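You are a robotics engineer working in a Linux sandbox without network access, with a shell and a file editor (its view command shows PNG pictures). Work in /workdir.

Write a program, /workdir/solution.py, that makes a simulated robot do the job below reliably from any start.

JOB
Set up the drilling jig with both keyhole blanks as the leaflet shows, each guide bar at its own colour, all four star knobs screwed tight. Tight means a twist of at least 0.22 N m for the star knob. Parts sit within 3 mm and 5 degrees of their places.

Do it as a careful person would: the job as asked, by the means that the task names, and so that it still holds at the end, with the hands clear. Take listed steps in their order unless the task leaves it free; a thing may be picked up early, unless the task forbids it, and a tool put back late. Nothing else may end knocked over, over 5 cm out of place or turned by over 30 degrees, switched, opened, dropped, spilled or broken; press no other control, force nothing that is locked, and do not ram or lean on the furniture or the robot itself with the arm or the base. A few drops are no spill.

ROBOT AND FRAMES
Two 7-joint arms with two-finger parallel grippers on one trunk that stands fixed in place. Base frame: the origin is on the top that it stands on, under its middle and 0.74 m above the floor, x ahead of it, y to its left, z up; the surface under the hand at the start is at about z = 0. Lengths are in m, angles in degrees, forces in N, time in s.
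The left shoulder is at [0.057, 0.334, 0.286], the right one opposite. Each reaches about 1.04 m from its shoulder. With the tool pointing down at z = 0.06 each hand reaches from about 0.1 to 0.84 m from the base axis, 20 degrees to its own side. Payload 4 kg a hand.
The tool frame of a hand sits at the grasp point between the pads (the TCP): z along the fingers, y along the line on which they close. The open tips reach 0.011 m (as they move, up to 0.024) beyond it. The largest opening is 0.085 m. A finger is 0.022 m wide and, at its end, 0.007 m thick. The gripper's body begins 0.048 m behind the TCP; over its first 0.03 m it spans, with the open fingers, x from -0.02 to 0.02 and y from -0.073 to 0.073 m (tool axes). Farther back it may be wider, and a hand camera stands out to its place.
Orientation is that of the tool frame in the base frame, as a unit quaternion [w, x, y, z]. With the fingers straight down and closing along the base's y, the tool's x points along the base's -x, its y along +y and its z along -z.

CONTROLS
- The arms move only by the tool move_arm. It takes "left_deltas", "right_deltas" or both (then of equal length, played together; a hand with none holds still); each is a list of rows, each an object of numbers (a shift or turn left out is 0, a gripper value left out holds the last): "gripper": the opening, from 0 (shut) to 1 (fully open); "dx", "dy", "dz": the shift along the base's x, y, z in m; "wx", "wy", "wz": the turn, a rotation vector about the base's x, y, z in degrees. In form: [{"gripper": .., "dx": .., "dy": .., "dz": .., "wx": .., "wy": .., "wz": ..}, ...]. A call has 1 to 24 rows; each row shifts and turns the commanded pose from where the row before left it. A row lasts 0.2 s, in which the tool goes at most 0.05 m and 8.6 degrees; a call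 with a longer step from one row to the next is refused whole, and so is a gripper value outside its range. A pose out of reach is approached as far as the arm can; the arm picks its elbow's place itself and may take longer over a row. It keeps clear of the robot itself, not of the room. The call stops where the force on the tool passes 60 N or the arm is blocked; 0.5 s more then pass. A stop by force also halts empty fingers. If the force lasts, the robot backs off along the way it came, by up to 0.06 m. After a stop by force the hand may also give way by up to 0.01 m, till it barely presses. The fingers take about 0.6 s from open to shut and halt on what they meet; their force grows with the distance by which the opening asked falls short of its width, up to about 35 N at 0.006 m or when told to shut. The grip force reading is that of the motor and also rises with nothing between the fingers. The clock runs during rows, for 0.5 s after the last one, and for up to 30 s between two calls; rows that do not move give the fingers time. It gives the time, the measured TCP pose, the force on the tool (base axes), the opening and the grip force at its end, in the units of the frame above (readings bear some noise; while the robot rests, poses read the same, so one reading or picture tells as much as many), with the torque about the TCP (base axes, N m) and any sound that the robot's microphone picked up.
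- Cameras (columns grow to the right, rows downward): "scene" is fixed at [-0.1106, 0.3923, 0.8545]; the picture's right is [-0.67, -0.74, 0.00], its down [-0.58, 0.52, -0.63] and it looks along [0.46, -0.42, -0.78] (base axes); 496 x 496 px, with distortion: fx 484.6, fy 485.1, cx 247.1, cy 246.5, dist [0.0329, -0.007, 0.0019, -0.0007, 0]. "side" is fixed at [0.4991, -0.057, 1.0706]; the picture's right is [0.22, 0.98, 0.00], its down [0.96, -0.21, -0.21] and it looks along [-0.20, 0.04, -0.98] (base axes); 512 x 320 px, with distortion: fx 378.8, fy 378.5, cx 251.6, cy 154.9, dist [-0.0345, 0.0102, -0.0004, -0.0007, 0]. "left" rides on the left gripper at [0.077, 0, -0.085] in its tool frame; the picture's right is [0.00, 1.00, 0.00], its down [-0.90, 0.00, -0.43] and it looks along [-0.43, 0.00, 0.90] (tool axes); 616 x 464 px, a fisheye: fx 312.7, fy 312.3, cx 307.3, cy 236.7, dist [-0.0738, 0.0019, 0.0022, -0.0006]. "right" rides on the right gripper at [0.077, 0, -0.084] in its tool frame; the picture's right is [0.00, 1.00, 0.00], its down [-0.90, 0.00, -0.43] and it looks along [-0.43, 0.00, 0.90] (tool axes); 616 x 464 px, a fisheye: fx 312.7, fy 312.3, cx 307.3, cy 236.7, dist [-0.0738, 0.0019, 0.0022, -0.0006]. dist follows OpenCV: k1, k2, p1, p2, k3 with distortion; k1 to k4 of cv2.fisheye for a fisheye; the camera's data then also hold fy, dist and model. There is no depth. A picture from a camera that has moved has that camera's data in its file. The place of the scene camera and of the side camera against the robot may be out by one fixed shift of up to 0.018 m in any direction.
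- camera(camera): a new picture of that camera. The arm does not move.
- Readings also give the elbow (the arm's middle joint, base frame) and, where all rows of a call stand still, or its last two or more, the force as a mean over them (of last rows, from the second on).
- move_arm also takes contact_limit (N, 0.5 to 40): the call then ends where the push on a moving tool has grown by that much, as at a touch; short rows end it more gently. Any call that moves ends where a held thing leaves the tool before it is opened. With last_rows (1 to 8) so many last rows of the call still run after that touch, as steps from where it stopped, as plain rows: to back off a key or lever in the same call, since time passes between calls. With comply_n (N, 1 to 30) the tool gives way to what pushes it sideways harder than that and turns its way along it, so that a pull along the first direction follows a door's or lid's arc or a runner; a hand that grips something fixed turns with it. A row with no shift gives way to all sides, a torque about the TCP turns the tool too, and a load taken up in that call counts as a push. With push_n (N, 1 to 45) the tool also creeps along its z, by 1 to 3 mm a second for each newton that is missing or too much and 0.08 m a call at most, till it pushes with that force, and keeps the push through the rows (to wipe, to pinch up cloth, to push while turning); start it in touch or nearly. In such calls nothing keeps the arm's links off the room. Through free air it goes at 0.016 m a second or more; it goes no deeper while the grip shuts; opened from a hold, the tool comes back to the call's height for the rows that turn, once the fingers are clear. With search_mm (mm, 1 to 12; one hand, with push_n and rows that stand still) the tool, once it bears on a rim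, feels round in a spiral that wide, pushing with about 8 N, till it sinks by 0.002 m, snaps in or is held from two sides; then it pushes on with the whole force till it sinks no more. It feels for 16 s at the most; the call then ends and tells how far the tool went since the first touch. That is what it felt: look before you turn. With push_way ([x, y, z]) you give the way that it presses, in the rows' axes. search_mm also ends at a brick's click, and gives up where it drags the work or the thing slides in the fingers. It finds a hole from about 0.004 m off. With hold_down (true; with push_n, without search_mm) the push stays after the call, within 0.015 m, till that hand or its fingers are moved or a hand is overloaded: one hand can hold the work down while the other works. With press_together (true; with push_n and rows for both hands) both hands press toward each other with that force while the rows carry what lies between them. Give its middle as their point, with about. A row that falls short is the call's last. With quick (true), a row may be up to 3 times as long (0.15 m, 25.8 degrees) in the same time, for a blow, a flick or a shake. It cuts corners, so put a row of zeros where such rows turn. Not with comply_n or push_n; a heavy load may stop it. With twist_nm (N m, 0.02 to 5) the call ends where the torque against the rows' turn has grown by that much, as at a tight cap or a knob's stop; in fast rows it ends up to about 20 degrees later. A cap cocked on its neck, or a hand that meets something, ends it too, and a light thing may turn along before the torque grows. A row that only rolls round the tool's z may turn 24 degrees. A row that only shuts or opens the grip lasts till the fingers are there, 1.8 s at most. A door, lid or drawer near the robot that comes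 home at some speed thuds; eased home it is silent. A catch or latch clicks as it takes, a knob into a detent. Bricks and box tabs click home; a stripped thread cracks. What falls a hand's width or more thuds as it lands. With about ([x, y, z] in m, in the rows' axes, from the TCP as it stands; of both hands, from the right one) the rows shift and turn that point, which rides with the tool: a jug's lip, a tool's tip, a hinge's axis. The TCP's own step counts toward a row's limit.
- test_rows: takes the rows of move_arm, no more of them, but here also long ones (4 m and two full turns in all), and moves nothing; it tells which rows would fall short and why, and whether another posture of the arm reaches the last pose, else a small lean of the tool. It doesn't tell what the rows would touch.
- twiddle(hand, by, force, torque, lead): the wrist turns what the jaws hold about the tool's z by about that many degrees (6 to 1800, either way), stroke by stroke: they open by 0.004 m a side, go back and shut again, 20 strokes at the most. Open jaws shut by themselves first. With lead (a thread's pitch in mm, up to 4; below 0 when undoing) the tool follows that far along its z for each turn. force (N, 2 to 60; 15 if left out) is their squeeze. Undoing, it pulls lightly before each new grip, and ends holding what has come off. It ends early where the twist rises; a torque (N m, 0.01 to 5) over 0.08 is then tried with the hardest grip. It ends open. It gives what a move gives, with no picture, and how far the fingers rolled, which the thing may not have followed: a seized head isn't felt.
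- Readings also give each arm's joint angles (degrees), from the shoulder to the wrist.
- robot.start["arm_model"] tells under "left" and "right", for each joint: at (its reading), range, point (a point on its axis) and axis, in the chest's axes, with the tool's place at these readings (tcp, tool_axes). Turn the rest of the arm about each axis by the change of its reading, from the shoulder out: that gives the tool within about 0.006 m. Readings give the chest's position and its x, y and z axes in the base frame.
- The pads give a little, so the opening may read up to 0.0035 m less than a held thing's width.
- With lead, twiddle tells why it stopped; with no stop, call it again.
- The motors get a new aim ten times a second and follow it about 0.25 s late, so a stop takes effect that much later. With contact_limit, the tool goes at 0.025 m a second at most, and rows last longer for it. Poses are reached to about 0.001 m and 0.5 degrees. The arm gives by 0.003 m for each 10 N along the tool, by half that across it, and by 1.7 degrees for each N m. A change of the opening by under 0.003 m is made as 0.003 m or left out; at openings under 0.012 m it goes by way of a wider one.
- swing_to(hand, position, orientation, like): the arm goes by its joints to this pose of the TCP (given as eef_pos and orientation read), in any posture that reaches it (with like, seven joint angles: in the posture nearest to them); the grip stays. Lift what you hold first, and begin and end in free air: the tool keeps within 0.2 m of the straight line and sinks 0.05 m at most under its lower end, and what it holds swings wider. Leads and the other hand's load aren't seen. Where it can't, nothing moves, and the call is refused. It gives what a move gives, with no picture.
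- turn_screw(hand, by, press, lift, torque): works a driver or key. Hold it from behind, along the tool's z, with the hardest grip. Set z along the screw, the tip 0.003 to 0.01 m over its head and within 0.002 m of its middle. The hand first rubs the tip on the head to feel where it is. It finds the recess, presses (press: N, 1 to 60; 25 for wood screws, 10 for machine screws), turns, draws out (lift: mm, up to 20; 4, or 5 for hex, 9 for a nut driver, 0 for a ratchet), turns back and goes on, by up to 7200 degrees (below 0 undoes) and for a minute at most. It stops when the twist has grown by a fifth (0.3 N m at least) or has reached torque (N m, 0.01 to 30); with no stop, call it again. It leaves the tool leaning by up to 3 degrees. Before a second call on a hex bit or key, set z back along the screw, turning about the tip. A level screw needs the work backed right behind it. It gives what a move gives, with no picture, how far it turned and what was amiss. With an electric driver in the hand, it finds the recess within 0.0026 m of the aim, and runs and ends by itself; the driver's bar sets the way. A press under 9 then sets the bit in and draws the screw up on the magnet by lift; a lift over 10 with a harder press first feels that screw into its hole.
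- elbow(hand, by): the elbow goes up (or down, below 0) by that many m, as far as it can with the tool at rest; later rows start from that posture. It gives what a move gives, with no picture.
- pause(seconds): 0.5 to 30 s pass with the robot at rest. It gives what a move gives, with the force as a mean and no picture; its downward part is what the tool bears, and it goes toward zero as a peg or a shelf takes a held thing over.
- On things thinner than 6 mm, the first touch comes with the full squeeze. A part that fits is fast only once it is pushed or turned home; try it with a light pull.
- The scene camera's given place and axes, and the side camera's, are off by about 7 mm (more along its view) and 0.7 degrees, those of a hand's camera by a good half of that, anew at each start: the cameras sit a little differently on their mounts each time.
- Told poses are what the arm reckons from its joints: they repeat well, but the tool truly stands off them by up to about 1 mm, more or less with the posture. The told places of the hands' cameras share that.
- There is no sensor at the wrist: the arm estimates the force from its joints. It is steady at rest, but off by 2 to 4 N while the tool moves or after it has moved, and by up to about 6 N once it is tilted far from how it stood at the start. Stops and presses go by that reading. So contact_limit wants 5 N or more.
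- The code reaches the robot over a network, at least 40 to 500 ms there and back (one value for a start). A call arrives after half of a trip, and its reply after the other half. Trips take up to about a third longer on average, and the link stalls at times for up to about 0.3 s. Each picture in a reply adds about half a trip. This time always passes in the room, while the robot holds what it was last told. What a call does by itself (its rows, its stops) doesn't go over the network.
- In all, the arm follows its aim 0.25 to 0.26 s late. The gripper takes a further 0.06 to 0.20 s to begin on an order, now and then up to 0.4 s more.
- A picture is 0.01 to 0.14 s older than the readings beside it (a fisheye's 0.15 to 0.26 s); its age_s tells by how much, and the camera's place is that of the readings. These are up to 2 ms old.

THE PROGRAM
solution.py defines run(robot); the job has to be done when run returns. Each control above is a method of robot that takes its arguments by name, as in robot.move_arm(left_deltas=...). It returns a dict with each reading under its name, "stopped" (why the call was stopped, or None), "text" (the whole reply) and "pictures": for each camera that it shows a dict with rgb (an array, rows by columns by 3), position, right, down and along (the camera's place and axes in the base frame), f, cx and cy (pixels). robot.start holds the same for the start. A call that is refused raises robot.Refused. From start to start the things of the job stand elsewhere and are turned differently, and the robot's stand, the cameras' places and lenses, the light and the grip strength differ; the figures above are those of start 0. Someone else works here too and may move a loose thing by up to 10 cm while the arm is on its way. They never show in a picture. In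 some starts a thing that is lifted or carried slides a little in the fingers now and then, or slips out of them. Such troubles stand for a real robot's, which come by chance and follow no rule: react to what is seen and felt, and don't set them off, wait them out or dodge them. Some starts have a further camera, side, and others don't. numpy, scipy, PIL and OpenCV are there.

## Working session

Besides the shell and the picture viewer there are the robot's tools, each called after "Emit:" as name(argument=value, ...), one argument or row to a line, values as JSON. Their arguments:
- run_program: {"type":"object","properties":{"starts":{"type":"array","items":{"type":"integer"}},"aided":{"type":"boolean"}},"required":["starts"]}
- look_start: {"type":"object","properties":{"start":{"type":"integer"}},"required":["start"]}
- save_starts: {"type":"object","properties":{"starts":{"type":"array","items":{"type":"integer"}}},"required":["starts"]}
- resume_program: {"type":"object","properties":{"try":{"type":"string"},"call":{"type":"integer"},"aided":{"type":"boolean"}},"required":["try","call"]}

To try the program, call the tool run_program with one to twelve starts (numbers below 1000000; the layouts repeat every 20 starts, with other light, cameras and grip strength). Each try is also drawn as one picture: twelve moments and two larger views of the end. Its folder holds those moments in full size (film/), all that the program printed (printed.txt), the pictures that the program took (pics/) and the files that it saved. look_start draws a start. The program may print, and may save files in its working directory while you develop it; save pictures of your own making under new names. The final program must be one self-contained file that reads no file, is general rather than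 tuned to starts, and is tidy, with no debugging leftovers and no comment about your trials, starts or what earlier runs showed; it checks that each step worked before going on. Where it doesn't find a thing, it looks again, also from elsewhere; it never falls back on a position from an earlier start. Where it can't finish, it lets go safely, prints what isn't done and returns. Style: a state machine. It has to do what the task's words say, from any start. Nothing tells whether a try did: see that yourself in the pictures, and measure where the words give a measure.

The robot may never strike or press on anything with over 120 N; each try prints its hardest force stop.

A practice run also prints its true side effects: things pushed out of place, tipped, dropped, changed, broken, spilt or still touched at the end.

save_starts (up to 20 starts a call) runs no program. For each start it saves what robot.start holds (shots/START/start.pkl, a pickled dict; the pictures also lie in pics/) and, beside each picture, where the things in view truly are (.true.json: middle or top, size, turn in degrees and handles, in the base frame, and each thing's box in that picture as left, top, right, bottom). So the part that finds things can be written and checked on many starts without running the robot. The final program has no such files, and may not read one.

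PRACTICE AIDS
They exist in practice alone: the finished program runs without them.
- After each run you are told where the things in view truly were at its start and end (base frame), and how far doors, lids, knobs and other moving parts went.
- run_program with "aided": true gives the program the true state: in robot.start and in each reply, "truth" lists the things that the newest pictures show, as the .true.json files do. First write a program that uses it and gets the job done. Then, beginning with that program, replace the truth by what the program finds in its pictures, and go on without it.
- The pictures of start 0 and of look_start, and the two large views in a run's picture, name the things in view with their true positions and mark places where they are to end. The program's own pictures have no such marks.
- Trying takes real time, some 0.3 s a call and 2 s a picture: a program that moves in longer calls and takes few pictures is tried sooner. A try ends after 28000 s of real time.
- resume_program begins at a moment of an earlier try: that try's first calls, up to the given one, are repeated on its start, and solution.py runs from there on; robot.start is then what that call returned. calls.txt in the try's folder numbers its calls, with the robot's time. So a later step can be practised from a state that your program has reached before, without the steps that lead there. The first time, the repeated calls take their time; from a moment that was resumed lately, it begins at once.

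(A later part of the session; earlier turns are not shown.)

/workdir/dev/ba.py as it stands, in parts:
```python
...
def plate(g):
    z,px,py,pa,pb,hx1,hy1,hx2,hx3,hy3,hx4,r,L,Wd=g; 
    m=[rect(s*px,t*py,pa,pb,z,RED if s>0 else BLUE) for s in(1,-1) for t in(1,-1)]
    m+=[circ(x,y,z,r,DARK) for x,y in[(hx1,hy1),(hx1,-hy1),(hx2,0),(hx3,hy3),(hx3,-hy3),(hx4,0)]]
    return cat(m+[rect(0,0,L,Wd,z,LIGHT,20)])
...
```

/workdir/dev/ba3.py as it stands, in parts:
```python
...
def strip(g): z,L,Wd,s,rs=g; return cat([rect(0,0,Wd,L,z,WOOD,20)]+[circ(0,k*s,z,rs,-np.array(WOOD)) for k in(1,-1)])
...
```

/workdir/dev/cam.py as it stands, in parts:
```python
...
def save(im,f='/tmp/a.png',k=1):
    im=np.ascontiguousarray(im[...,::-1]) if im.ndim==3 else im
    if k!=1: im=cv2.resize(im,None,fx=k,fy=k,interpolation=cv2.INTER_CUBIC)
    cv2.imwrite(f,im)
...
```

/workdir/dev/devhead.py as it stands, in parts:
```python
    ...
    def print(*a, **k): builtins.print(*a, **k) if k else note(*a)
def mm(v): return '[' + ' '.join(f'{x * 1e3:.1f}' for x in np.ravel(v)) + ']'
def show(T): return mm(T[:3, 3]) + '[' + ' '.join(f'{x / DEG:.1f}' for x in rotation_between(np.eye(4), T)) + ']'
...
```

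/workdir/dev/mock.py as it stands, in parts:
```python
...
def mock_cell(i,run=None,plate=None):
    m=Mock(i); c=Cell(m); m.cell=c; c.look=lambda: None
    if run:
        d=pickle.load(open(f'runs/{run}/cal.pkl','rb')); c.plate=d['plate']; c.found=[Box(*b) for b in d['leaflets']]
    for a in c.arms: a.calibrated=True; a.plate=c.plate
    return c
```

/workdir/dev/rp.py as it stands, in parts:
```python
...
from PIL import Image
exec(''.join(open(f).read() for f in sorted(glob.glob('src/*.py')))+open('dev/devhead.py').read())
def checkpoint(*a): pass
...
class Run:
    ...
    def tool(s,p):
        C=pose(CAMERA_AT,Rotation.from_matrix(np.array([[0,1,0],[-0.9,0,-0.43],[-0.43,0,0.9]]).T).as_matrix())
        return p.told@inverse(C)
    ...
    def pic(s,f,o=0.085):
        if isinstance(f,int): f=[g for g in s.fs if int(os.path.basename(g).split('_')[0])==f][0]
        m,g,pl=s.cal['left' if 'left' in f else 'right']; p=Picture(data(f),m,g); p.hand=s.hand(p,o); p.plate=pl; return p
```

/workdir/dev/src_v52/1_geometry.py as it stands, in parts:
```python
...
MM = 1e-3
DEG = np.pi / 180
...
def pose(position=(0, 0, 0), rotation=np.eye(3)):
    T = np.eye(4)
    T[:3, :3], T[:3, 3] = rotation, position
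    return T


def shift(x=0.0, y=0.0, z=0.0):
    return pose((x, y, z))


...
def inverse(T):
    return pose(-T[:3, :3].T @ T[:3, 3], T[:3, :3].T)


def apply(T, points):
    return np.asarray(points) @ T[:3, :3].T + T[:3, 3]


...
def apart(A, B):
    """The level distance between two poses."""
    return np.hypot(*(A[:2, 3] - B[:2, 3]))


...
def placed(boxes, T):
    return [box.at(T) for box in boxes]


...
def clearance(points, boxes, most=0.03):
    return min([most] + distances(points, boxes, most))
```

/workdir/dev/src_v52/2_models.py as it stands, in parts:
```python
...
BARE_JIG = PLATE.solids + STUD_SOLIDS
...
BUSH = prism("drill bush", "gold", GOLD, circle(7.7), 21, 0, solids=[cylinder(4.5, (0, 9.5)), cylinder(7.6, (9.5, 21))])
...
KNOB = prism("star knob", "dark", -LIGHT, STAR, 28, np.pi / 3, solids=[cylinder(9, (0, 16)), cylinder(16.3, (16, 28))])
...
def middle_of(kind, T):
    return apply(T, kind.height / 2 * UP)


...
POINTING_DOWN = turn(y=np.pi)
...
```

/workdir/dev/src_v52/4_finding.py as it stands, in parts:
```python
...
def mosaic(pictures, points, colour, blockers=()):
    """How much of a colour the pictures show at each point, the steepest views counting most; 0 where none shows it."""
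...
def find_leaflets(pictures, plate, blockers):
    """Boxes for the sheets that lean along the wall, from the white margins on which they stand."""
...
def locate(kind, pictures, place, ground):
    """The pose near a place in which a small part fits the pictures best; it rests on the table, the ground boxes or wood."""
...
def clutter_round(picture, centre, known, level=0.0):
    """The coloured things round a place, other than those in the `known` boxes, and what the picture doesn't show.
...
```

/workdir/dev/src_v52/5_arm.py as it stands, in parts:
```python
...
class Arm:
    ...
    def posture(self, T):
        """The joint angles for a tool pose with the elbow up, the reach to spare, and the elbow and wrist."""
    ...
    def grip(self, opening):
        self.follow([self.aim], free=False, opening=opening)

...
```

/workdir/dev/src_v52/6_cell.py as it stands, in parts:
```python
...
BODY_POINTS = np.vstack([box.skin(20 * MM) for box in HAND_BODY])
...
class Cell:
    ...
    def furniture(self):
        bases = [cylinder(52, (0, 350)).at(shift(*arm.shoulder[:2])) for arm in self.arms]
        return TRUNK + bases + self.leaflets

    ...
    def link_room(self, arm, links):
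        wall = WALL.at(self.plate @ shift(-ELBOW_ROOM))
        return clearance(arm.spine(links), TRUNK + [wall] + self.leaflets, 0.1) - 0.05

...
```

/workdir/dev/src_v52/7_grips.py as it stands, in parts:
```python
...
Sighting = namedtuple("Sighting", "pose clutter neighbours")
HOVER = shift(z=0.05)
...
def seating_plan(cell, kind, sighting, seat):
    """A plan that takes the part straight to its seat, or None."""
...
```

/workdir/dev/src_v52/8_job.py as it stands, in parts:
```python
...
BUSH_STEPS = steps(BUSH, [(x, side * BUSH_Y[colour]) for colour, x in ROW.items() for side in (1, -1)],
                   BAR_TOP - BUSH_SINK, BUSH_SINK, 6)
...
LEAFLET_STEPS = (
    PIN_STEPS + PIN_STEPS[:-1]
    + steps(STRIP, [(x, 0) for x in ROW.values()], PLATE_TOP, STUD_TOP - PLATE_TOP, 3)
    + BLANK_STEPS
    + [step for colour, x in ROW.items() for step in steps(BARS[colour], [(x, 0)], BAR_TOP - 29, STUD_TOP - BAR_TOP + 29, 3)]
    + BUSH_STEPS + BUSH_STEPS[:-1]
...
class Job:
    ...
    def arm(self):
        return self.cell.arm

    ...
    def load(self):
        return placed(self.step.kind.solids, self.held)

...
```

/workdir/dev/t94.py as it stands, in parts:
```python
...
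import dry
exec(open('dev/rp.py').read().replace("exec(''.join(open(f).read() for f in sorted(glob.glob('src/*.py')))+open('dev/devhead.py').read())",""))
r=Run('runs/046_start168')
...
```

View /workdir/runs/052_start212/film.png

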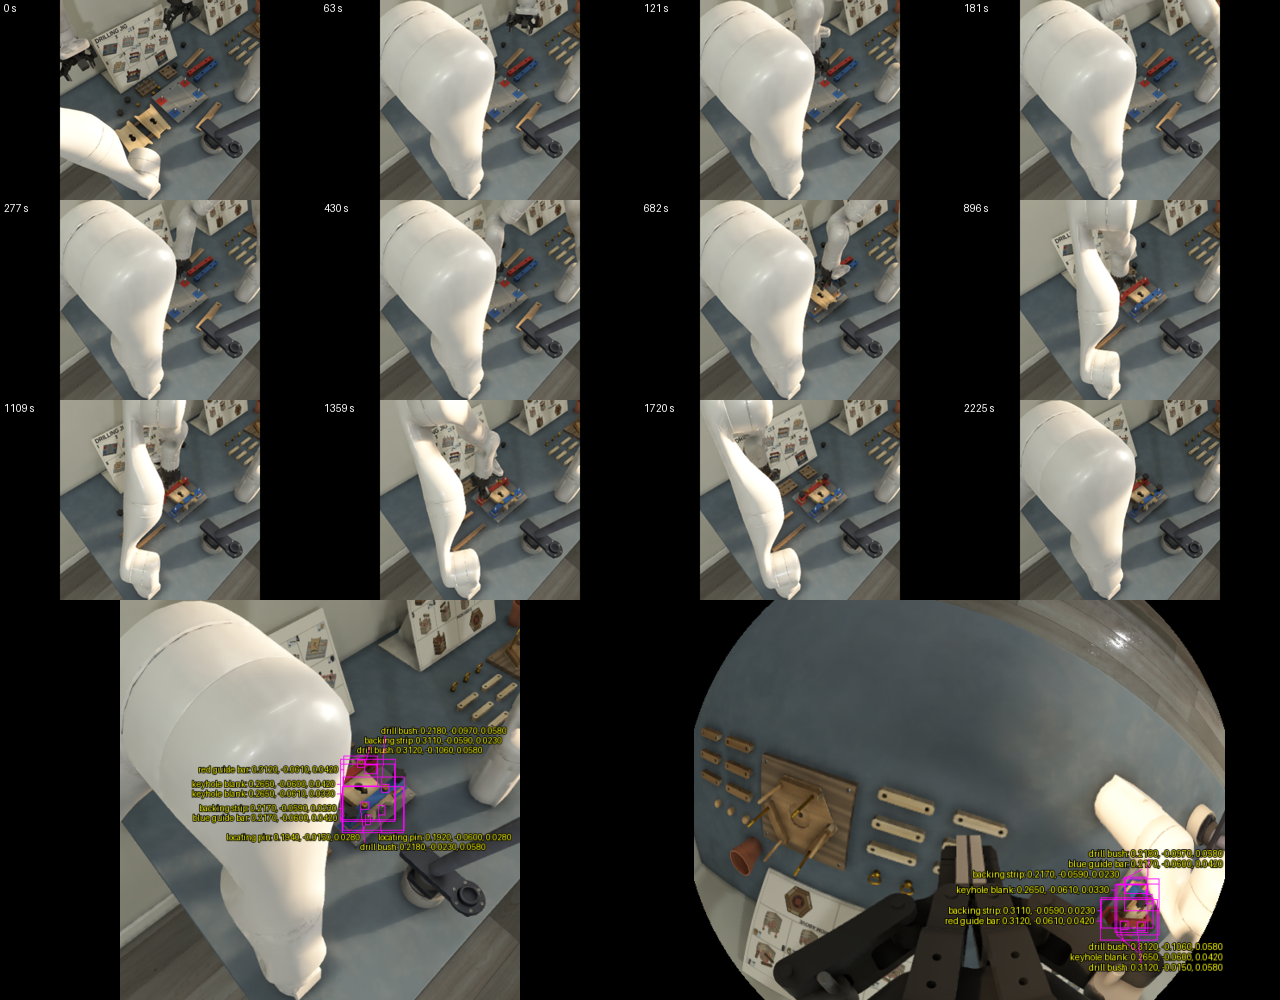

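```bash
cd /workdir && python3 - <<'EOF'
from PIL import Image, ImageDraw
import glob,os
ds=sorted(glob.glob('runs/052_*'))
o=Image.new('RGB',(4*460,3*346))
for i,d in enumerate(ds):
    f=max(glob.glob(d+'/pics/*.png'),key=lambda f:int(os.path.basename(f).split('_')[0]))
    im=Image.open(f).convert('RGB').resize((460,346)); ImageDraw.Draw(im).text((5,5),d[-3:],fill='yellow')
    o.paste(im,(i%4*460,i//4*346))
o.save('/tmp/o.png')
EOF
python3 - <<'EOF'
import re
L=[l.split() for l in open('/workdir/runs/052_start203/calls.txt')]
s=''.join({'move_arm':'m','swing_to':'S','pause':'','camera':'C','twiddle':'T'}[l[-1]]+(f'{l[0]} ' if l[-1]=='camera' else '') for l in L if l[0].isdigit())
print(s)
EOF
```

```text
SSSmSmSC9 SC12 SC15 SSSmSSSmSC26 SC29 SC32 SmC36 SmC40 SSmC45 SmC49 SmC53 SmC57 SSSmSmC65 SmC69 SmC73 mC76 mmmmmSmC85 mmmmmmmmSmC97 SmC101 mmmmmSmC110 mmmmmmmmSmC122 SmC126 mmmmmSmC135 mmmmmmmmSmC147 SmC151 mmmmmSmC160 mmmmmmmmSmC172 SmC176 mmmmmSmC185 mmmmmmmmSmC197 mC200 mmmmmSmC209 mmmmmmmmSmmmmSmmmmSmmmmSmmmmSmmmmSmC246 SmC250 mmmmmSmC259 mmmmC265 mSmC270 SmC274 mmmmmSmC283 mmmmmmmmC293 mSSmC299 SSmSSSmC308 mmmmmSmC317 mmmmmmC325 mSmC330 SSSSmSmC339 mmmmmSSmC349 mmmmmmC357 SmC361 SmC365 mmmmmSmC374 mmmmC380 mmmmSmC388 SmC392 mmmmmSmC401 mmmmmC408 mmmmSmC416 mSmC421 mSmC426 mSmC431 SmC435 mmmmmSmmmmmSmC450 mSmC455 mSmC460 mSmC465 mmmmmSSmmmmmSSmmmmmSmC488 mSmC493 mSmC498 mSmC503 mmmmmSSmC513 mmmmmSmmmSmC526 mSmC531 mmmmmSmC540 mmmmmmmmmmmmmmmmSmC560 mSmC565 mmmmmSmC574 mmmmmmmmmmmmSmC590 mSmC595 mmmmmSmC604 mmmmmmmmmmmmmmmmSmmmSmmmSmmmSmC636 SmmmmmmmmmSmC650 SmC654 mSmC659 mmmmmSmC668 mmmmTTTmmmmSmC683 mSmC688 mmmmmSmC697 mmmmmTTTmmmmSmC713 mSSSmSSmC723 mmmmmSSmC733 mmmmTTTmmmmSmC748 mSmC753 mSmC758 mSmC763 mmmmmSmC772 mmmmTTTmmmmSmmmmSmmmmSmmmmSmmmmSSSm
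```

View /tmp/o.png

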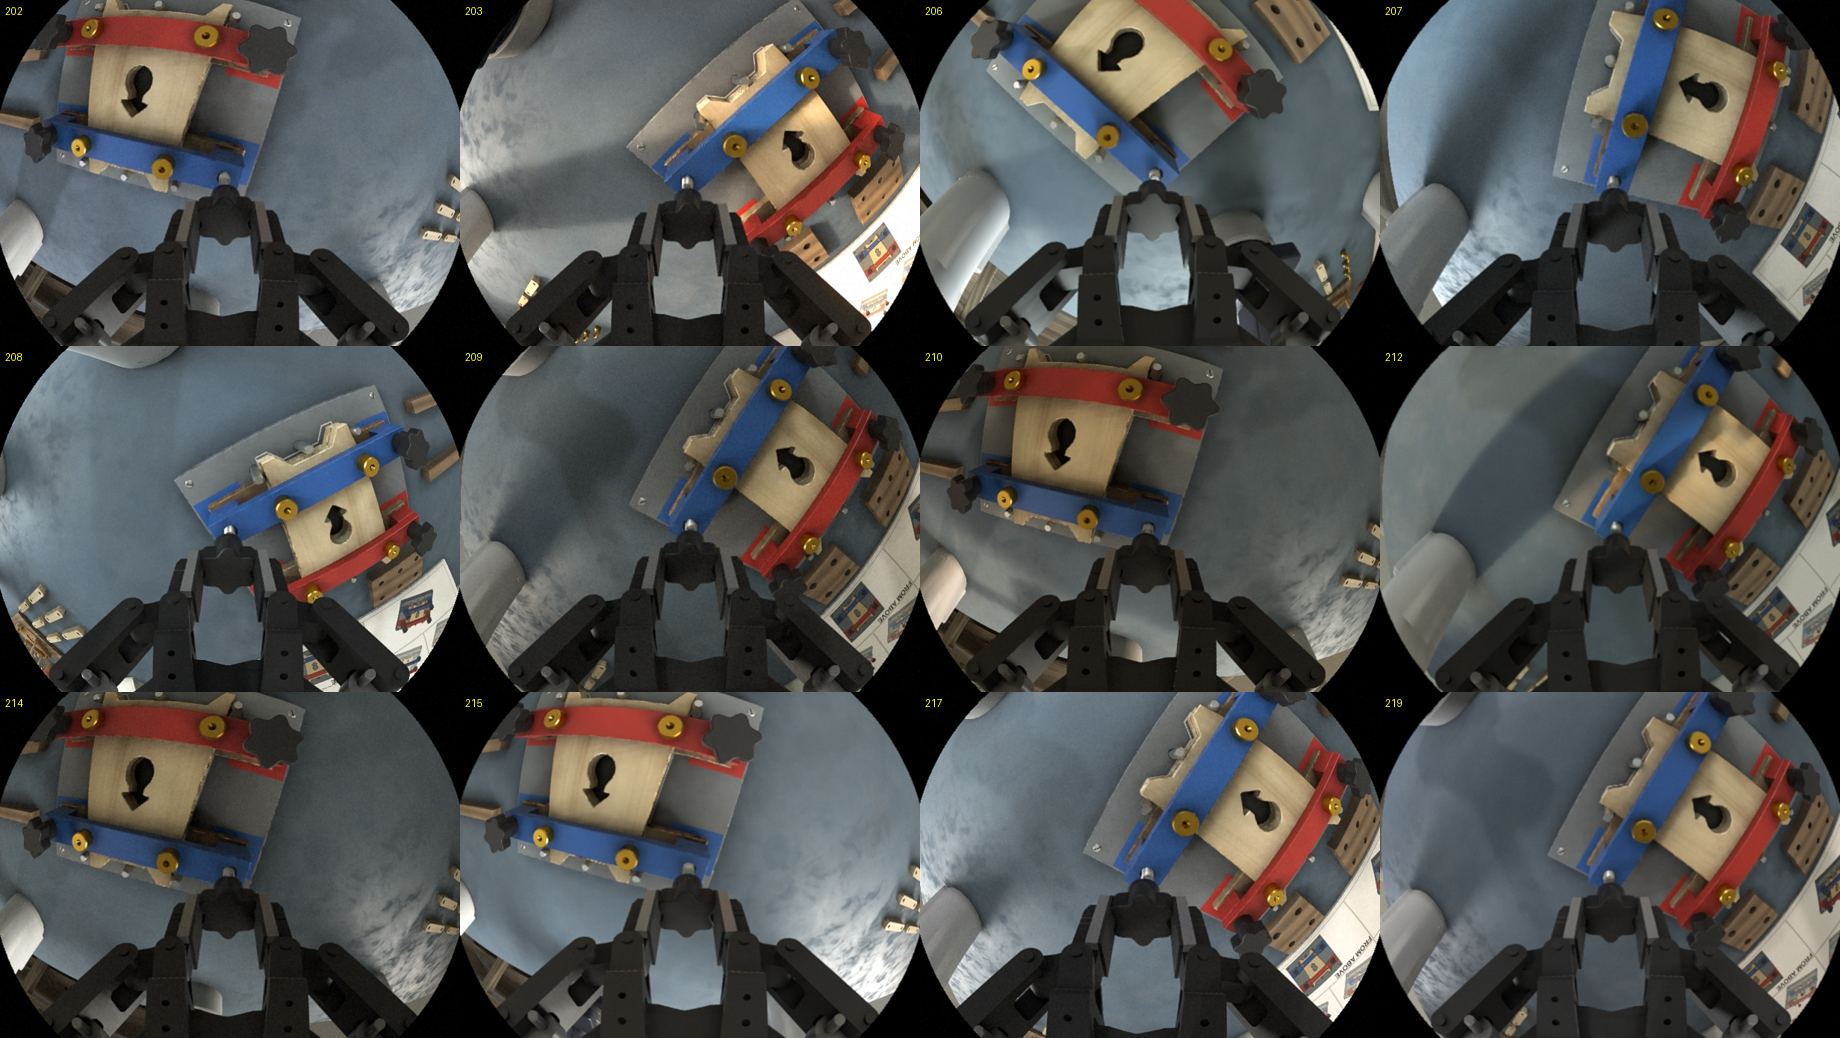

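```bash
cd /workdir && sed -n '463,492p' runs/052_start203/calls.txt | tr '\n' ';'; ls runs/052_start203/film; sed -n 1,94p src/5_arm.py; ls runs/052_start203/pics | grep png | sort -n | sed -n '/^4[3-9][0-9]\|^5[0-4][0-9]/p' | tr '\n' ' '
```

```text
463 877.2 s move_arm;464 878.4 s pause;465 878.5 s camera;466 879.5 s move_arm;467 881.8 s move_arm;468 882.9 s move_arm;469 884.1 s move_arm;470 885.4 s move_arm;471 891.1 s swing_to;472 896.5 s swing_to;473 897.6 s move_arm;474 900.2 s move_arm;475 901.5 s move_arm;476 904.2 s move_arm;477 905.1 s move_arm;478 910.7 s swing_to;479 915.9 s swing_to;480 917.6 s move_arm;481 920.4 s move_arm;482 921.5 s move_arm;483 922.9 s move_arm;484 924.4 s move_arm;485 928.8 s swing_to;486 930.2 s move_arm;487 931.3 s pause;488 931.5 s camera;489 942.4 s move_arm;490 944.2 s swing_to;491 945.1 s move_arm;492 946.3 s pause;00_0s.png
01_58s.png
02_110s.png
03_178s.png
04_285s.png
05_456s.png
06_670s.png
07_876s.png
08_1086s.png
09_1400s.png
10_1835s.png
11_2247s.png

# ---------------------------------------------------------------- one arm

class Setback(Exception):
    """A step did not work; the state machine looks again and retries."""


class Refusal(Setback):
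    """The robot did not accept a call, so nothing has moved."""


Posture = namedtuple("Posture", "joints slack links")
ROW_KEYS = ("dx", "dy", "dz", "wx", "wy", "wz")


def tool_pose(position, yaw, pitch=0.0):
    """A tool that points down; pitch leans its wrist toward the side of its camera."""
    return shift(*position) @ turn(z=yaw) @ turn(y=-pitch) @ POINTING_DOWN


def between(A, B, step):
    """Poses from A (left out) to B, one for each row."""
    way, spin = B[:3, 3] - A[:3, 3], rotation_between(A, B)
    count = int(np.ceil(max(1, np.linalg.norm(way) / step, np.linalg.norm(spin) / (7 * DEG))))
    return [pose(A[:3, 3] + t * way, (turn(*(t * spin)) @ A)[:3, :3]) for t in np.arange(1, count + 1) / count]


def angle_about(axis, a, b):
    return np.arctan2(axis @ np.cross(a, b), a @ b)


class Arm:
    """Moves one hand, and keeps track of the pose that it was last told."""

    def __init__(self, robot, readings, name):
        self.robot, self.readings, self.name = robot, readings, name
        model = robot.start["arm_model"][name]
        chest = pose(robot.start["chest position"], np.array(robot.start["chest axes"]).T)
        points = apply(chest, model["point"] + [model["tcp"]])
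        self.hinges = list(zip(points, np.array(model["axis"]) @ chest[:3, :3].T, np.array(model["at"]) * DEG))
        self.tool = chest @ pose(model["tcp"], Rotation.from_matrix(np.array(model["tool_axes"]).T).as_matrix())
        self.shoulder = np.r_[points[0, :2], points[1, 2]]
        self.upper, self.fore, self.last = np.linalg.norm(np.diff(points[1::2], axis=0), axis=1)
        self.sense = -np.sign(model["axis"][0][2])
        self.aim, self.doubt = self.T, 0.0
        self.mount, self.grey = np.eye(4), np.zeros(3)
        self.plate = None       # the plate's pose as this arm reckons it
        self.calibrated = self.parked = False
        self.shut = False       # the fingers have been told to shut
        self.calls = 0

    @property
    def T(self):
        w, *xyz = self.readings[self.name + "_orientation"]
        return pose(self.readings[self.name + "_eef_pos"], Rotation.from_quat(xyz + [w]).as_matrix())

    @property
    def opening(self):
        return self.readings[self.name + "_opening"]

    @property
    def joints(self):
        return np.array(self.readings[self.name + "_joint angles"]) * DEG

    @property
    def force(self):
        return np.array(self.readings[self.name + "_wrist_force"])

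    def bearing(self, T):
        wrist = T[:3, 3] - self.last * T[:3, 2] - self.shoulder
        return np.arctan2(wrist[1], wrist[0])

    def posture(self, T):
        """The joint angles for a tool pose with the elbow up, the reach to spare, and the elbow and wrist."""
        wrist = T[:3, 3] - self.last * T[:3, 2]
        way = wrist - self.shoulder
        span = np.linalg.norm(way)
        slack = min(span - 0.262, self.upper + self.fore - 0.008 - span, np.hypot(*way[:2]) - 0.1)
        lift = np.arccos(np.clip((span ** 2 + self.upper ** 2 - self.fore ** 2) / (2 * span * self.upper), -1, 1))
        hinge = unit(np.cross(UP, way))
        upper = (turn(*(-lift * hinge))[:3, :3]) @ way / span
        elbow = self.shoulder + self.upper * upper
        fore = unit(wrist - elbow)
        bend = unit(np.cross(fore, T[:3, 2]))
        bend *= np.sign(bend @ hinge + 1e-9)
        joints = np.array([-self.sense * self.bearing(T), angle_about(hinge, UP, upper), 0,
                           angle_about(hinge, upper, fore), self.sense * angle_about(fore, hinge, bend),
                           angle_about(bend, fore, T[:3, 2]), self.sense * angle_about(T[:3, 2], bend, -T[:3, 1])])
        return Posture(joints, min(slack, (112 * DEG - abs(joints[5])) * 0.3), (elbow, wrist))

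    def forward(self, joints):
        """The tool's pose, and the elbow and wrist, at these joint angles."""
        T, points = np.eye(4), []
        for (point, axis, zero), angle in zip(self.hinges, joints):
435_left.png 439_left.png 448_left.png 455_left.png 464_left.png 469_left.png 474_left.png 480_left.png 484_left.png 500_left.png 505_left.png 510_left.png 516_left.png 542_left.png 547_left.png 
```

```bash
cd /workdir && cat > dev/t96.py <<'EOF'
import sys;sys.path.insert(0,'dev')
from dry import *
exec(open('dev/rp.py').read().replace("exec(''.join(open(f).read() for f in sorted(glob.glob('src/*.py')))+open('dev/devhead.py').read())",""))
r=Run('runs/052_start203')
cams=[int(l.split()[0]) for l in open(r.d+'/calls.txt') if l.strip().endswith('camera')]
F=dict(zip(cams,r.fs)); print(len(cams),len(r.fs))
c=mock_cell(3); c.arm=c.arms[0]
for a in c.arms: a.mount,a.grey,a.plate=r.cal[a.name]
c.plate=plate=c.arms[0].plate
c.leaflets=find_leaflets([r.pic(f) for f in r.fs[:14]],plate,c.furniture())
print([ (show(b.T),mm(b.half)) for b in c.leaflets], mm(c.arms[0].shoulder))
done=[s for s in {id(s):s for s in LEAFLET_STEPS}.values() if s.kind not in (KNOB,BUSH)]
c.jig=BARE_JIG+[b for s in done for b in placed(s.kind.solids,s.seat)]
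scr=c.furniture()+placed(c.jig,plate)
for ns,pk,lu in (((450,455,460),465,None),((488,493,498),503,513)):
    ps=[r.pic(F[n]) for n in ns]; tool=r.tool(r.pic(F[pk]))
    T=locate(BUSH,ps,ps[0].eye*[1,1,0],scr).pose
    print('bush',show(T),'hover',show(tool@POINTING_DOWN))
    p=seating_plan(c,BUSH,Sighting(T,clutter_round(ps[0],middle_of(BUSH,T),scr+placed(BUSH.solids,T)),[]),plate@BUSH_STEPS[0].seat)
    G=p.goal@p.grip.tool; a=p.arm
    print(' plan',a.name,p.cost,show(HOVER@p.source@p.grip.tool@POINTING_DOWN),'goal',mm(G[:3,3]),np.round(G[:3,2],2),np.round(G[:3,0],2))
    for dz in (0.025,0.06,0.1):
        H=shift(z=dz)@G; j,s,l=a.posture(H); print('   ',dz,np.round(j/DEG),mm(l[0]),mm(l[1]),c.link_room(a,l),clearance(apply(H,BODY_POINTS),c.furniture()))
    if lu: H=r.tool(r.pic(F[lu])); print(' real',mm(H[:3,3]),np.round(H[:3,2],2),np.round(H[:3,0],2),np.round(a.posture(H).joints/DEG))
EOF
python3 dev/t96.py
```

```text
95 95
[('[672.8 -624.7 110.1][0.0 -61.0 0.1]', '[167.5 216.5 75.0]')] [60.0 330.0 285.8]
bush [392.9 245.1 7.6][-22.7 87.9 22.7] hover [415.8 256.8 77.3][-20.8 -5.2 -149.3]
 plan left 6.4559567528789366 [416.2 258.0 77.6][-21.1 -5.4 -149.8] goal [378.2 144.6 74.2] [-0.83 -0.48 -0.28] [-0.24 -0.14  0.96]
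    0.025 [  4.  69.   0.  75. -33. 104. 160.] [451.2 305.4 438.8] [635.6 293.7 184.5] 0.01803841641457414 0.03
    0.06 [  4.  65.   0.  77. -34. 106. 159.] [439.9 306.1 465.2] [635.6 293.7 219.5] 0.01803841641457414 0.03
    0.1 [  4.  61.   0.  77. -34. 109. 157.] [425.5 307.0 493.0] [635.6 293.7 259.5] 0.01803841641457414 0.03
bush [392.3 243.1 7.6][-23.1 87.8 23.1] hover [416.5 256.0 77.7][-30.5 -7.9 -147.7]
 plan left 6.4551928967698 [415.5 256.3 77.6][-21.0 -5.5 -149.3] goal [378.2 144.6 74.2] [-0.83 -0.48 -0.28] [-0.24 -0.14  0.96]
    0.025 [  4.  69.   0.  75. -33. 104. 160.] [451.2 305.4 438.8] [635.6 293.7 184.5] 0.01803841641457414 0.03
    0.06 [  4.  65.   0.  77. -34. 106. 159.] [439.9 306.1 465.2] [635.6 293.7 219.5] 0.01803841641457414 0.03
    0.1 [  4.  61.   0.  77. -34. 109. 157.] [425.5 307.0 493.0] [635.6 293.7 259.5] 0.01803841641457414 0.03
 real [377.7 144.1 100.0] [-0.8  -0.46 -0.39] [-0.34 -0.2   0.92] [  4.  64.   0.  80. -32.  98. 160.]
```

View /workdir/runs/052_start203/film.png

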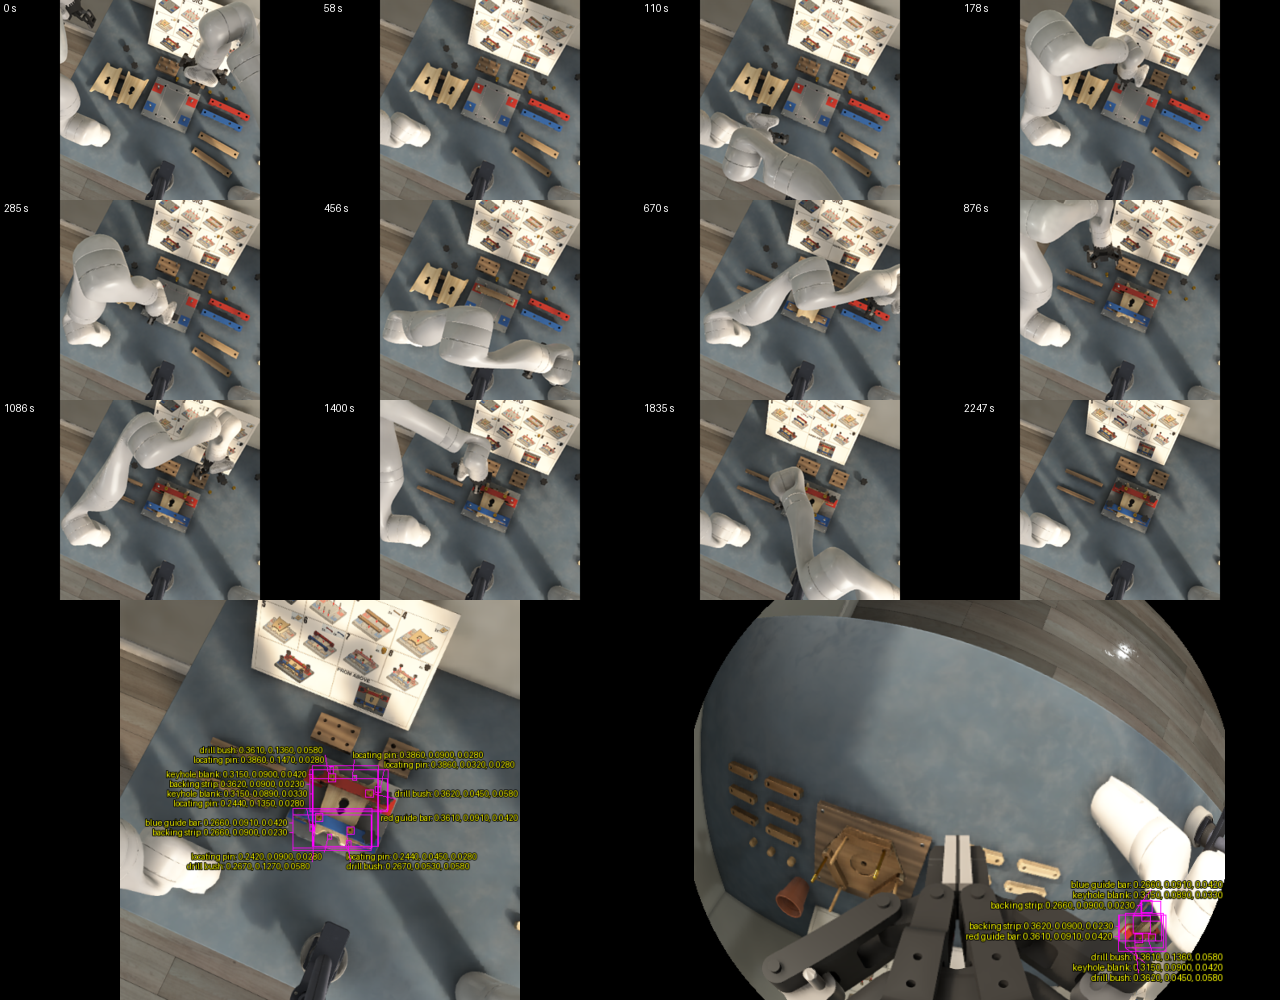

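```bash
cd /workdir && grep -n "def classes" -A32 src/3_picture.py; cat > dev/t97.py <<'EOF'
import sys;sys.path.insert(0,'dev')
from dry import *
exec(open('dev/rp.py').read().replace("exec(''.join(open(f).read() for f in sorted(glob.glob('src/*.py')))+open('dev/devhead.py').read())",""))
for d in sys.argv[1:]:
    r=Run(d); n=int(d.split('start')[1]); c=mock_cell(n%20)
    for a in c.arms: a.mount,a.grey,a.plate=r.cal[a.name]
    plate=min(c.arms, key=lambda arm: apart(pose(arm.shoulder), arm.plate)).plate
    ps=[r.pic(f) for f in r.fs[:14]]
    L=find_leaflets(ps,plate,c.furniture())
    out=[]
    for b in L:
        T=inverse(plate)@b.T; f=apply(T,b.half*[-1,0,1]); out.append(f"x{f[0]*1e3:.0f} y{(f[1]-b.half[1])*1e3:.0f}..{(f[1]+b.half[1])*1e3:.0f}")
    print(n,n%20,out,flush=True)
    xs, ys = np.arange(170, 290, 2.0), np.arange(-1000, 1000, 3.0)
    points = apply(plate, np.stack(np.meshgrid(xs, ys, [0], indexing="ij"), axis=-1)[:, :, 0] * MM)
    np.save(f'/tmp/mos{n}.npy',np.array([mosaic(ps,points,k,c.furniture()) for k in ('paper','mat')]))
EOF
(python3 dev/t97.py runs/052_* runs/043_start16* > /tmp/a.txt & python3 dev/t97.py runs/048_* runs/043_start17* > /tmp/b.txt; wait); sort -k2 -n /tmp/a.txt /tmp/b.txt
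```

```text
87:    def classes(self):
88-        """How much each pixel belongs to each colour class; also the grain of the picture."""
89-        log = np.log(self.image + 6) - self.grey
90-        red, blue = log[..., 0] - log[..., 1], log[..., 2] - log[..., 1]
91-        warm, light = red - blue, log.mean(axis=2)
92-        mat = (warm < -0.07) & (warm > -0.35) & (self.image[..., 2] > 30)
93-        light = light - np.median(light[mat] if mat.any() else light)
94-        hue = cv2.GaussianBlur(warm, (0, 0), 1.0)
95-        gold = ramp(-blue, 0.5, 0.8) * ramp(-red, -0.8, -0.6)
96-        glare = cv2.dilate(gold, np.ones((7, 7))) * ramp(light, 0.2, 0.45) * ramp(-blue, 0.1, 0.25)
97-        ridge = cv2.morphologyEx(log[..., 2], cv2.MORPH_TOPHAT, cv2.getStructuringElement(cv2.MORPH_ELLIPSE, (19, 19)))
98-        return {
99-            "red": ramp(red, 0.5, 0.75),
100-            "blue": ramp(-warm, 0.42, 0.62),
101-            "wood": ramp(warm, 0.1, 0.24) * ramp(-red, -0.6, -0.45) * ramp(blue, -0.7, -0.5),
102-            "gold": np.maximum(gold, glare),
103-            "paper": ramp(light, 0.2, 0.45) * ramp(warm, -0.1, -0.02),
104-            "dark": ramp(hue, -0.09, 0.0) * ramp(-hue, -0.26, -0.16) * ramp(-light, -0.2, 0.1),
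105-            "mat": ramp(-hue, 0.03, 0.08) * ramp(hue, -0.42, -0.32),
106-            "steel": ramp(ridge, 0.1, 0.25) * (1 - gold),
107-            "grain": grain([light, warm]),
108-        }
109-
110-    def contour(self, rims):
111-        """Pixels round the silhouette of some cylinders, and outward normals as long as their share of it."""
112-        pixels = self.project(rims)
113-        corner = pixels.min(axis=(0, 1)) - 1
114-        fine = np.round((pixels - corner) * 4).astype(np.int32)
115-        mask = np.zeros(fine.max(axis=(0, 1))[::-1] + 4, np.uint8)
116-        for rim in fine:
117-            cv2.fillConvexPoly(mask, cv2.convexHull(rim), 1)
118-        line = cv2.findContours(mask, cv2.RETR_EXTERNAL, cv2.CHAIN_APPROX_NONE)[0][0][:, 0]
119-        normals = (np.roll(line, 4, axis=0) - np.roll(line, -4, axis=0))[::5, ::-1] * [1, -1]
160 0 ['x213 y-934..-501', 'x227 y-224..210']
180 0 ['x213 y-934..-501', 'x227 y-224..210']
181 1 ['x213 y-934..-501', 'x239 y-239..195']
162 2 ['x207 y-934..-501', 'x229 y-218..216']
202 2 ['x217 y-931..-498', 'x229 y-215..219']
163 3 ['x213 y-934..-501', 'x239 y-200..234']
183 3 ['x215 y-934..-501', 'x239 y-205..230']
203 3 ['x211 y-931..-498']
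184 4 ['x213 y-938..-498', 'x229 y-217..218']
185 5 ['x211 y-934..-501', 'x229 y-218..216']
166 6 ['x231 y-259..176']
206 6 ['x231 y-256..179']
167 7 ['x209 y-931..-498', 'x229 y-218..216']
207 7 ['x213 y-931..-498', 'x229 y-217..218']
168 8 ['x213 y-934..-501', 'x229 y-206..228']
188 8 ['x213 y-931..-498', 'x229 y-205..230']
208 8 ['x211 y-934..-501', 'x227 y-205..230']
169 9 ['x213 y-934..-501']
209 9 ['x211 y-934..-501', 'x231 y-208..227']
170 10 ['x217 y-928..-495', 'x228 y-215..219']
210 10 ['x211 y-934..-501', 'x227 y-218..216']
171 11 ['x227 y-178..374']
191 11 ['x213 y-931..-498', 'x227 y-178..260']
192 12 ['x213 y-935..-501', 'x229 y-218..216']
212 12 ['x213 y-935..-498', 'x229 y-217..218']
193 13 ['x217 y-931..-498', 'x228 y-215..219']
174 14 ['x213 y-934..-501', 'x227 y-295..143']
214 14 ['x211 y-934..-501', 'x226 y-295..143']
175 15 ['x213 y-934..-501', 'x231 y-220..215']
215 15 ['x213 y-934..-501', 'x231 y-218..216']
196 16 ['x215 y-931..-498', 'x221 y-220..218']
177 17 ['x215 y-934..-501', 'x229 y-217..218']
217 17 ['x215 y-931..-498', 'x229 y-215..219']
198 18 ['x213 y-931..-498', 'x235 y-236..198']
199 19 ['x213 y-931..-498', 'x237 y-254..180']
219 19 ['x213 y-934..-501', 'x237 y-254..180']
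```

```bash
cd /workdir && python3 - <<'EOF'
import numpy as np,glob,os
from PIL import Image
rows=[]
for n in (203,169,171,183):
    m=np.load(f'/tmp/mos{n}.npy'); rows+= [np.dstack([m[0],m[1]*0.6,m[1]])[::-1]*255,np.full((3,m.shape[2],3),255)]
im=Image.fromarray(np.vstack(rows).clip(0,255).astype(np.uint8)); im=im.resize((im.width*2,im.height*2),0)
o=Image.new('RGB',(1400,im.height+2*264)); o.paste(im,(0,0))
for j,d in enumerate(('052_start203','043_start169')):
    fs=sorted((f for f in glob.glob(f'runs/{d}/pics/*.png') if not os.path.basename(f).startswith('000')),key=lambda f:int(os.path.basename(f).split('_')[0]))
    for i,k in enumerate((7,9,11,13)): o.paste(Image.open(fs[k]).convert('RGB').resize((350,264)),(i*350,im.height+j*264))
o.save('/tmp/o.png')
EOF
```

```text
(no output)
```

View /tmp/o.png

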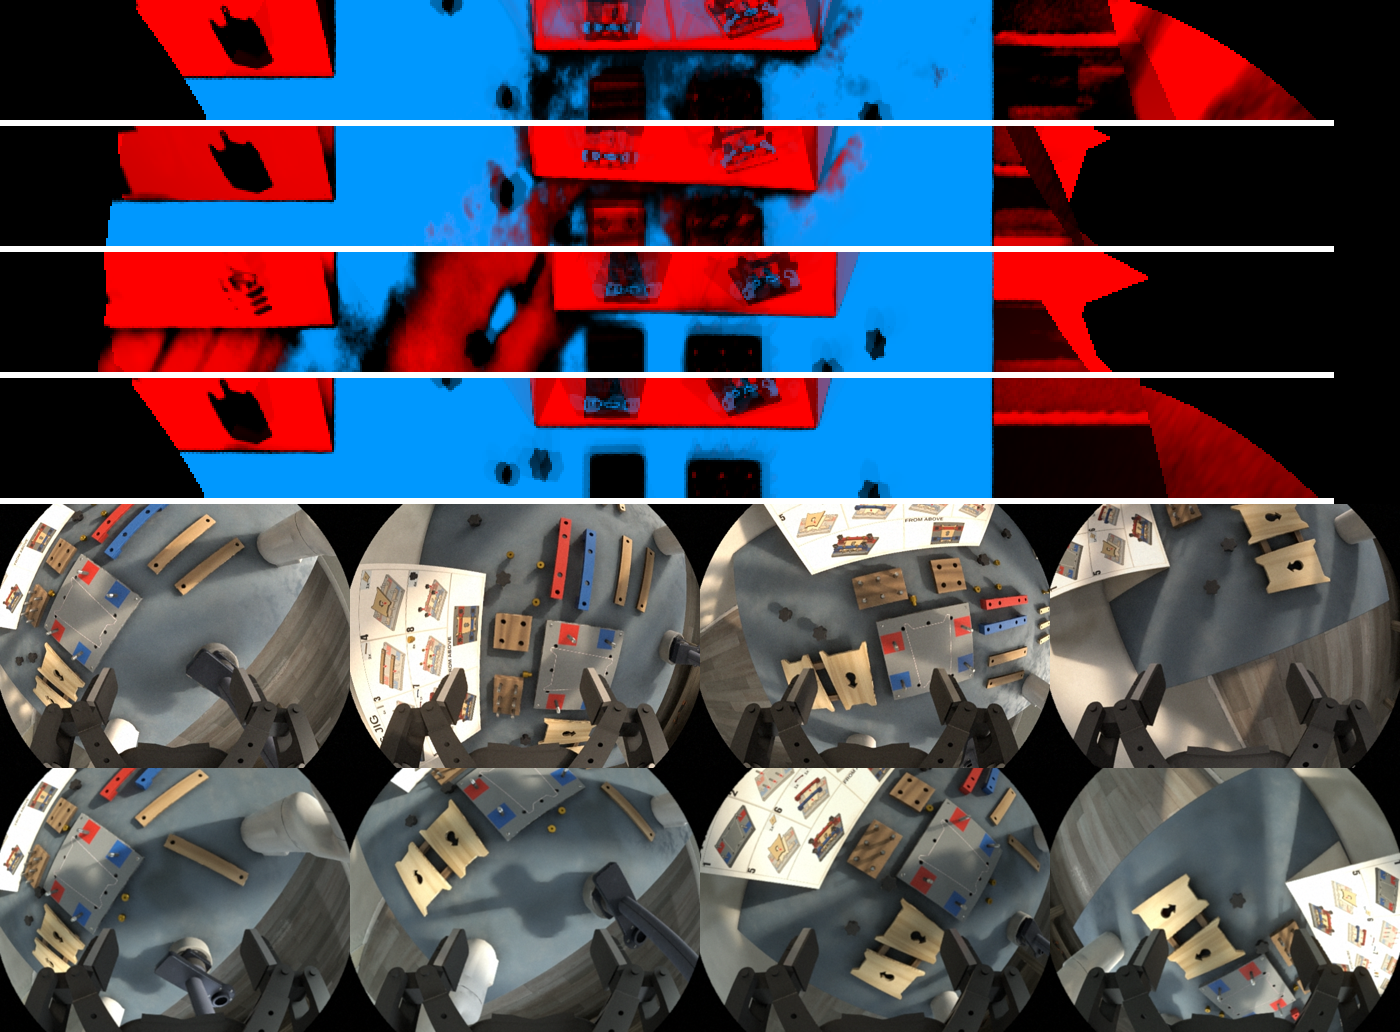

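```bash
cd /workdir && cmp solution.py dev/final_v52.py && wc -l solution.py src/* && grep -n "leaflet\|LEAFLET" src/*.py
```

```text
  2207 solution.py
   162 src/1_geometry.py
   183 src/2_models.py
   247 src/3_picture.py
   238 src/4_finding.py
   206 src/5_arm.py
   271 src/6_cell.py
   251 src/7_grips.py
   678 src/8_job.py
  4443 total
src/1_geometry.py:1:"""Set up the drilling jig as its leaflet shows.
src/1_geometry.py:3:A state machine takes the leaflet's steps in order: locating pins, backing
src/2_models.py:82:# Round the work, in the plate's frame: the wall behind the leaflet, and the table's far ends, where anything may stand.
src/2_models.py:86:LEAFLET_WIDTH, LEAFLET_LEAN = 425.0, turn(y=-61 * DEG)
src/2_models.py:89:def leaflet(foot, ends):
src/2_models.py:90:    """The room that a leaflet takes whose foot runs along the y axis of a pose, between these ends."""
src/2_models.py:91:    return Box.span((0, 335), ends, (-150, 0)).at(foot @ LEAFLET_LEAN)
src/2_models.py:94:ANY_LEAFLET = leaflet(shift(0.21), (-1000, 1000))
src/4_finding.py:52:def find_leaflets(pictures, plate, blockers):
src/4_finding.py:64:            unseen = max(0.0, LEAFLET_WIDTH - np.ptp(ends))     # an end that points away from the plate may be out of sight
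src/4_finding.py:66:            boxes.append(leaflet(plate @ planar((x - 3) * MM, 0, -slope), ends))
src/6_cell.py:110:        self.leaflets = []
src/6_cell.py:122:        return TRUNK + bases + self.leaflets
src/6_cell.py:125:        unknown = [] if self.leaflets else [ANY_LEAFLET]
src/6_cell.py:130:        return clearance(arm.spine(links), TRUNK + [wall] + self.leaflets, 0.1) - 0.05
src/8_job.py:21:LEAFLET_STEPS = (
src/8_job.py:82:        self.todo, self.done = list(LEAFLET_STEPS), []
src/8_job.py:168:        cell.leaflets = cell.leaflets or find_leaflets(self.album, cell.plate, cell.furniture())
```

```bash
cd /workdir && sed -n '/^def find_leaflets/,/^def [a-z_]*(.*$/p' src/4_finding.py | head -80; cat dev/t97.py
```

```text
def find_leaflets(pictures, plate, blockers):
    """Boxes for the sheets that lean along the wall, from the white margins on which they stand."""
    xs, ys = np.arange(170, 290, 2.0), np.arange(-1000, 1000, 3.0)
    points = apply(plate, np.stack(np.meshgrid(xs, ys, [0], indexing="ij"), axis=-1)[:, :, 0] * MM)
    paper, mat = (mosaic(pictures, points, colour, blockers) > 0.5 for colour in ("paper", "mat"))
    rows = ndimage.binary_opening(paper, np.ones((2, 4))).argmax(axis=0)
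    feet = np.flatnonzero((rows > 6) & mat[rows - 6, np.arange(len(ys))])
    boxes = []
    for foot in np.split(feet, np.flatnonzero(np.diff(ys[feet]) > 150) + 1):
        if len(foot) > 25:
            slope, x = stats.siegelslopes(xs[rows[foot]], ys[foot])
            ends = ys[foot[np.abs(xs[rows[foot]] - x - slope * ys[foot]) < 10][[0, -1]]]
            unseen = max(0.0, LEAFLET_WIDTH - np.ptp(ends))     # an end that points away from the plate may be out of sight
            ends += [-1, 1] * (4 + unseen * (ends * [-1, 1] > 0))
            boxes.append(leaflet(plate @ planar((x - 3) * MM, 0, -slope), ends))
    return boxes


def spot(kind, picture, grid, screens, least, aloft):
import sys;sys.path.insert(0,'dev')
from dry import *
exec(open('dev/rp.py').read().replace("exec(''.join(open(f).read() for f in sorted(glob.glob('src/*.py')))+open('dev/devhead.py').read())",""))
for d in sys.argv[1:]:
    r=Run(d); n=int(d.split('start')[1]); c=mock_cell(n%20)
    for a in c.arms: a.mount,a.grey,a.plate=r.cal[a.name]
    plate=min(c.arms, key=lambda arm: apart(pose(arm.shoulder), arm.plate)).plate
    ps=[r.pic(f) for f in r.fs[:14]]
    L=find_leaflets(ps,plate,c.furniture())
    out=[]
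    for b in L:
        T=inverse(plate)@b.T; f=apply(T,b.half*[-1,0,1]); out.append(f"x{f[0]*1e3:.0f} y{(f[1]-b.half[1])*1e3:.0f}..{(f[1]+b.half[1])*1e3:.0f}")
    print(n,n%20,out,flush=True)
    xs, ys = np.arange(170, 290, 2.0), np.arange(-1000, 1000, 3.0)
    points = apply(plate, np.stack(np.meshgrid(xs, ys, [0], indexing="ij"), axis=-1)[:, :, 0] * MM)
    np.save(f'/tmp/mos{n}.npy',np.array([mosaic(ps,points,k,c.furniture()) for k in ('paper','mat')]))
```

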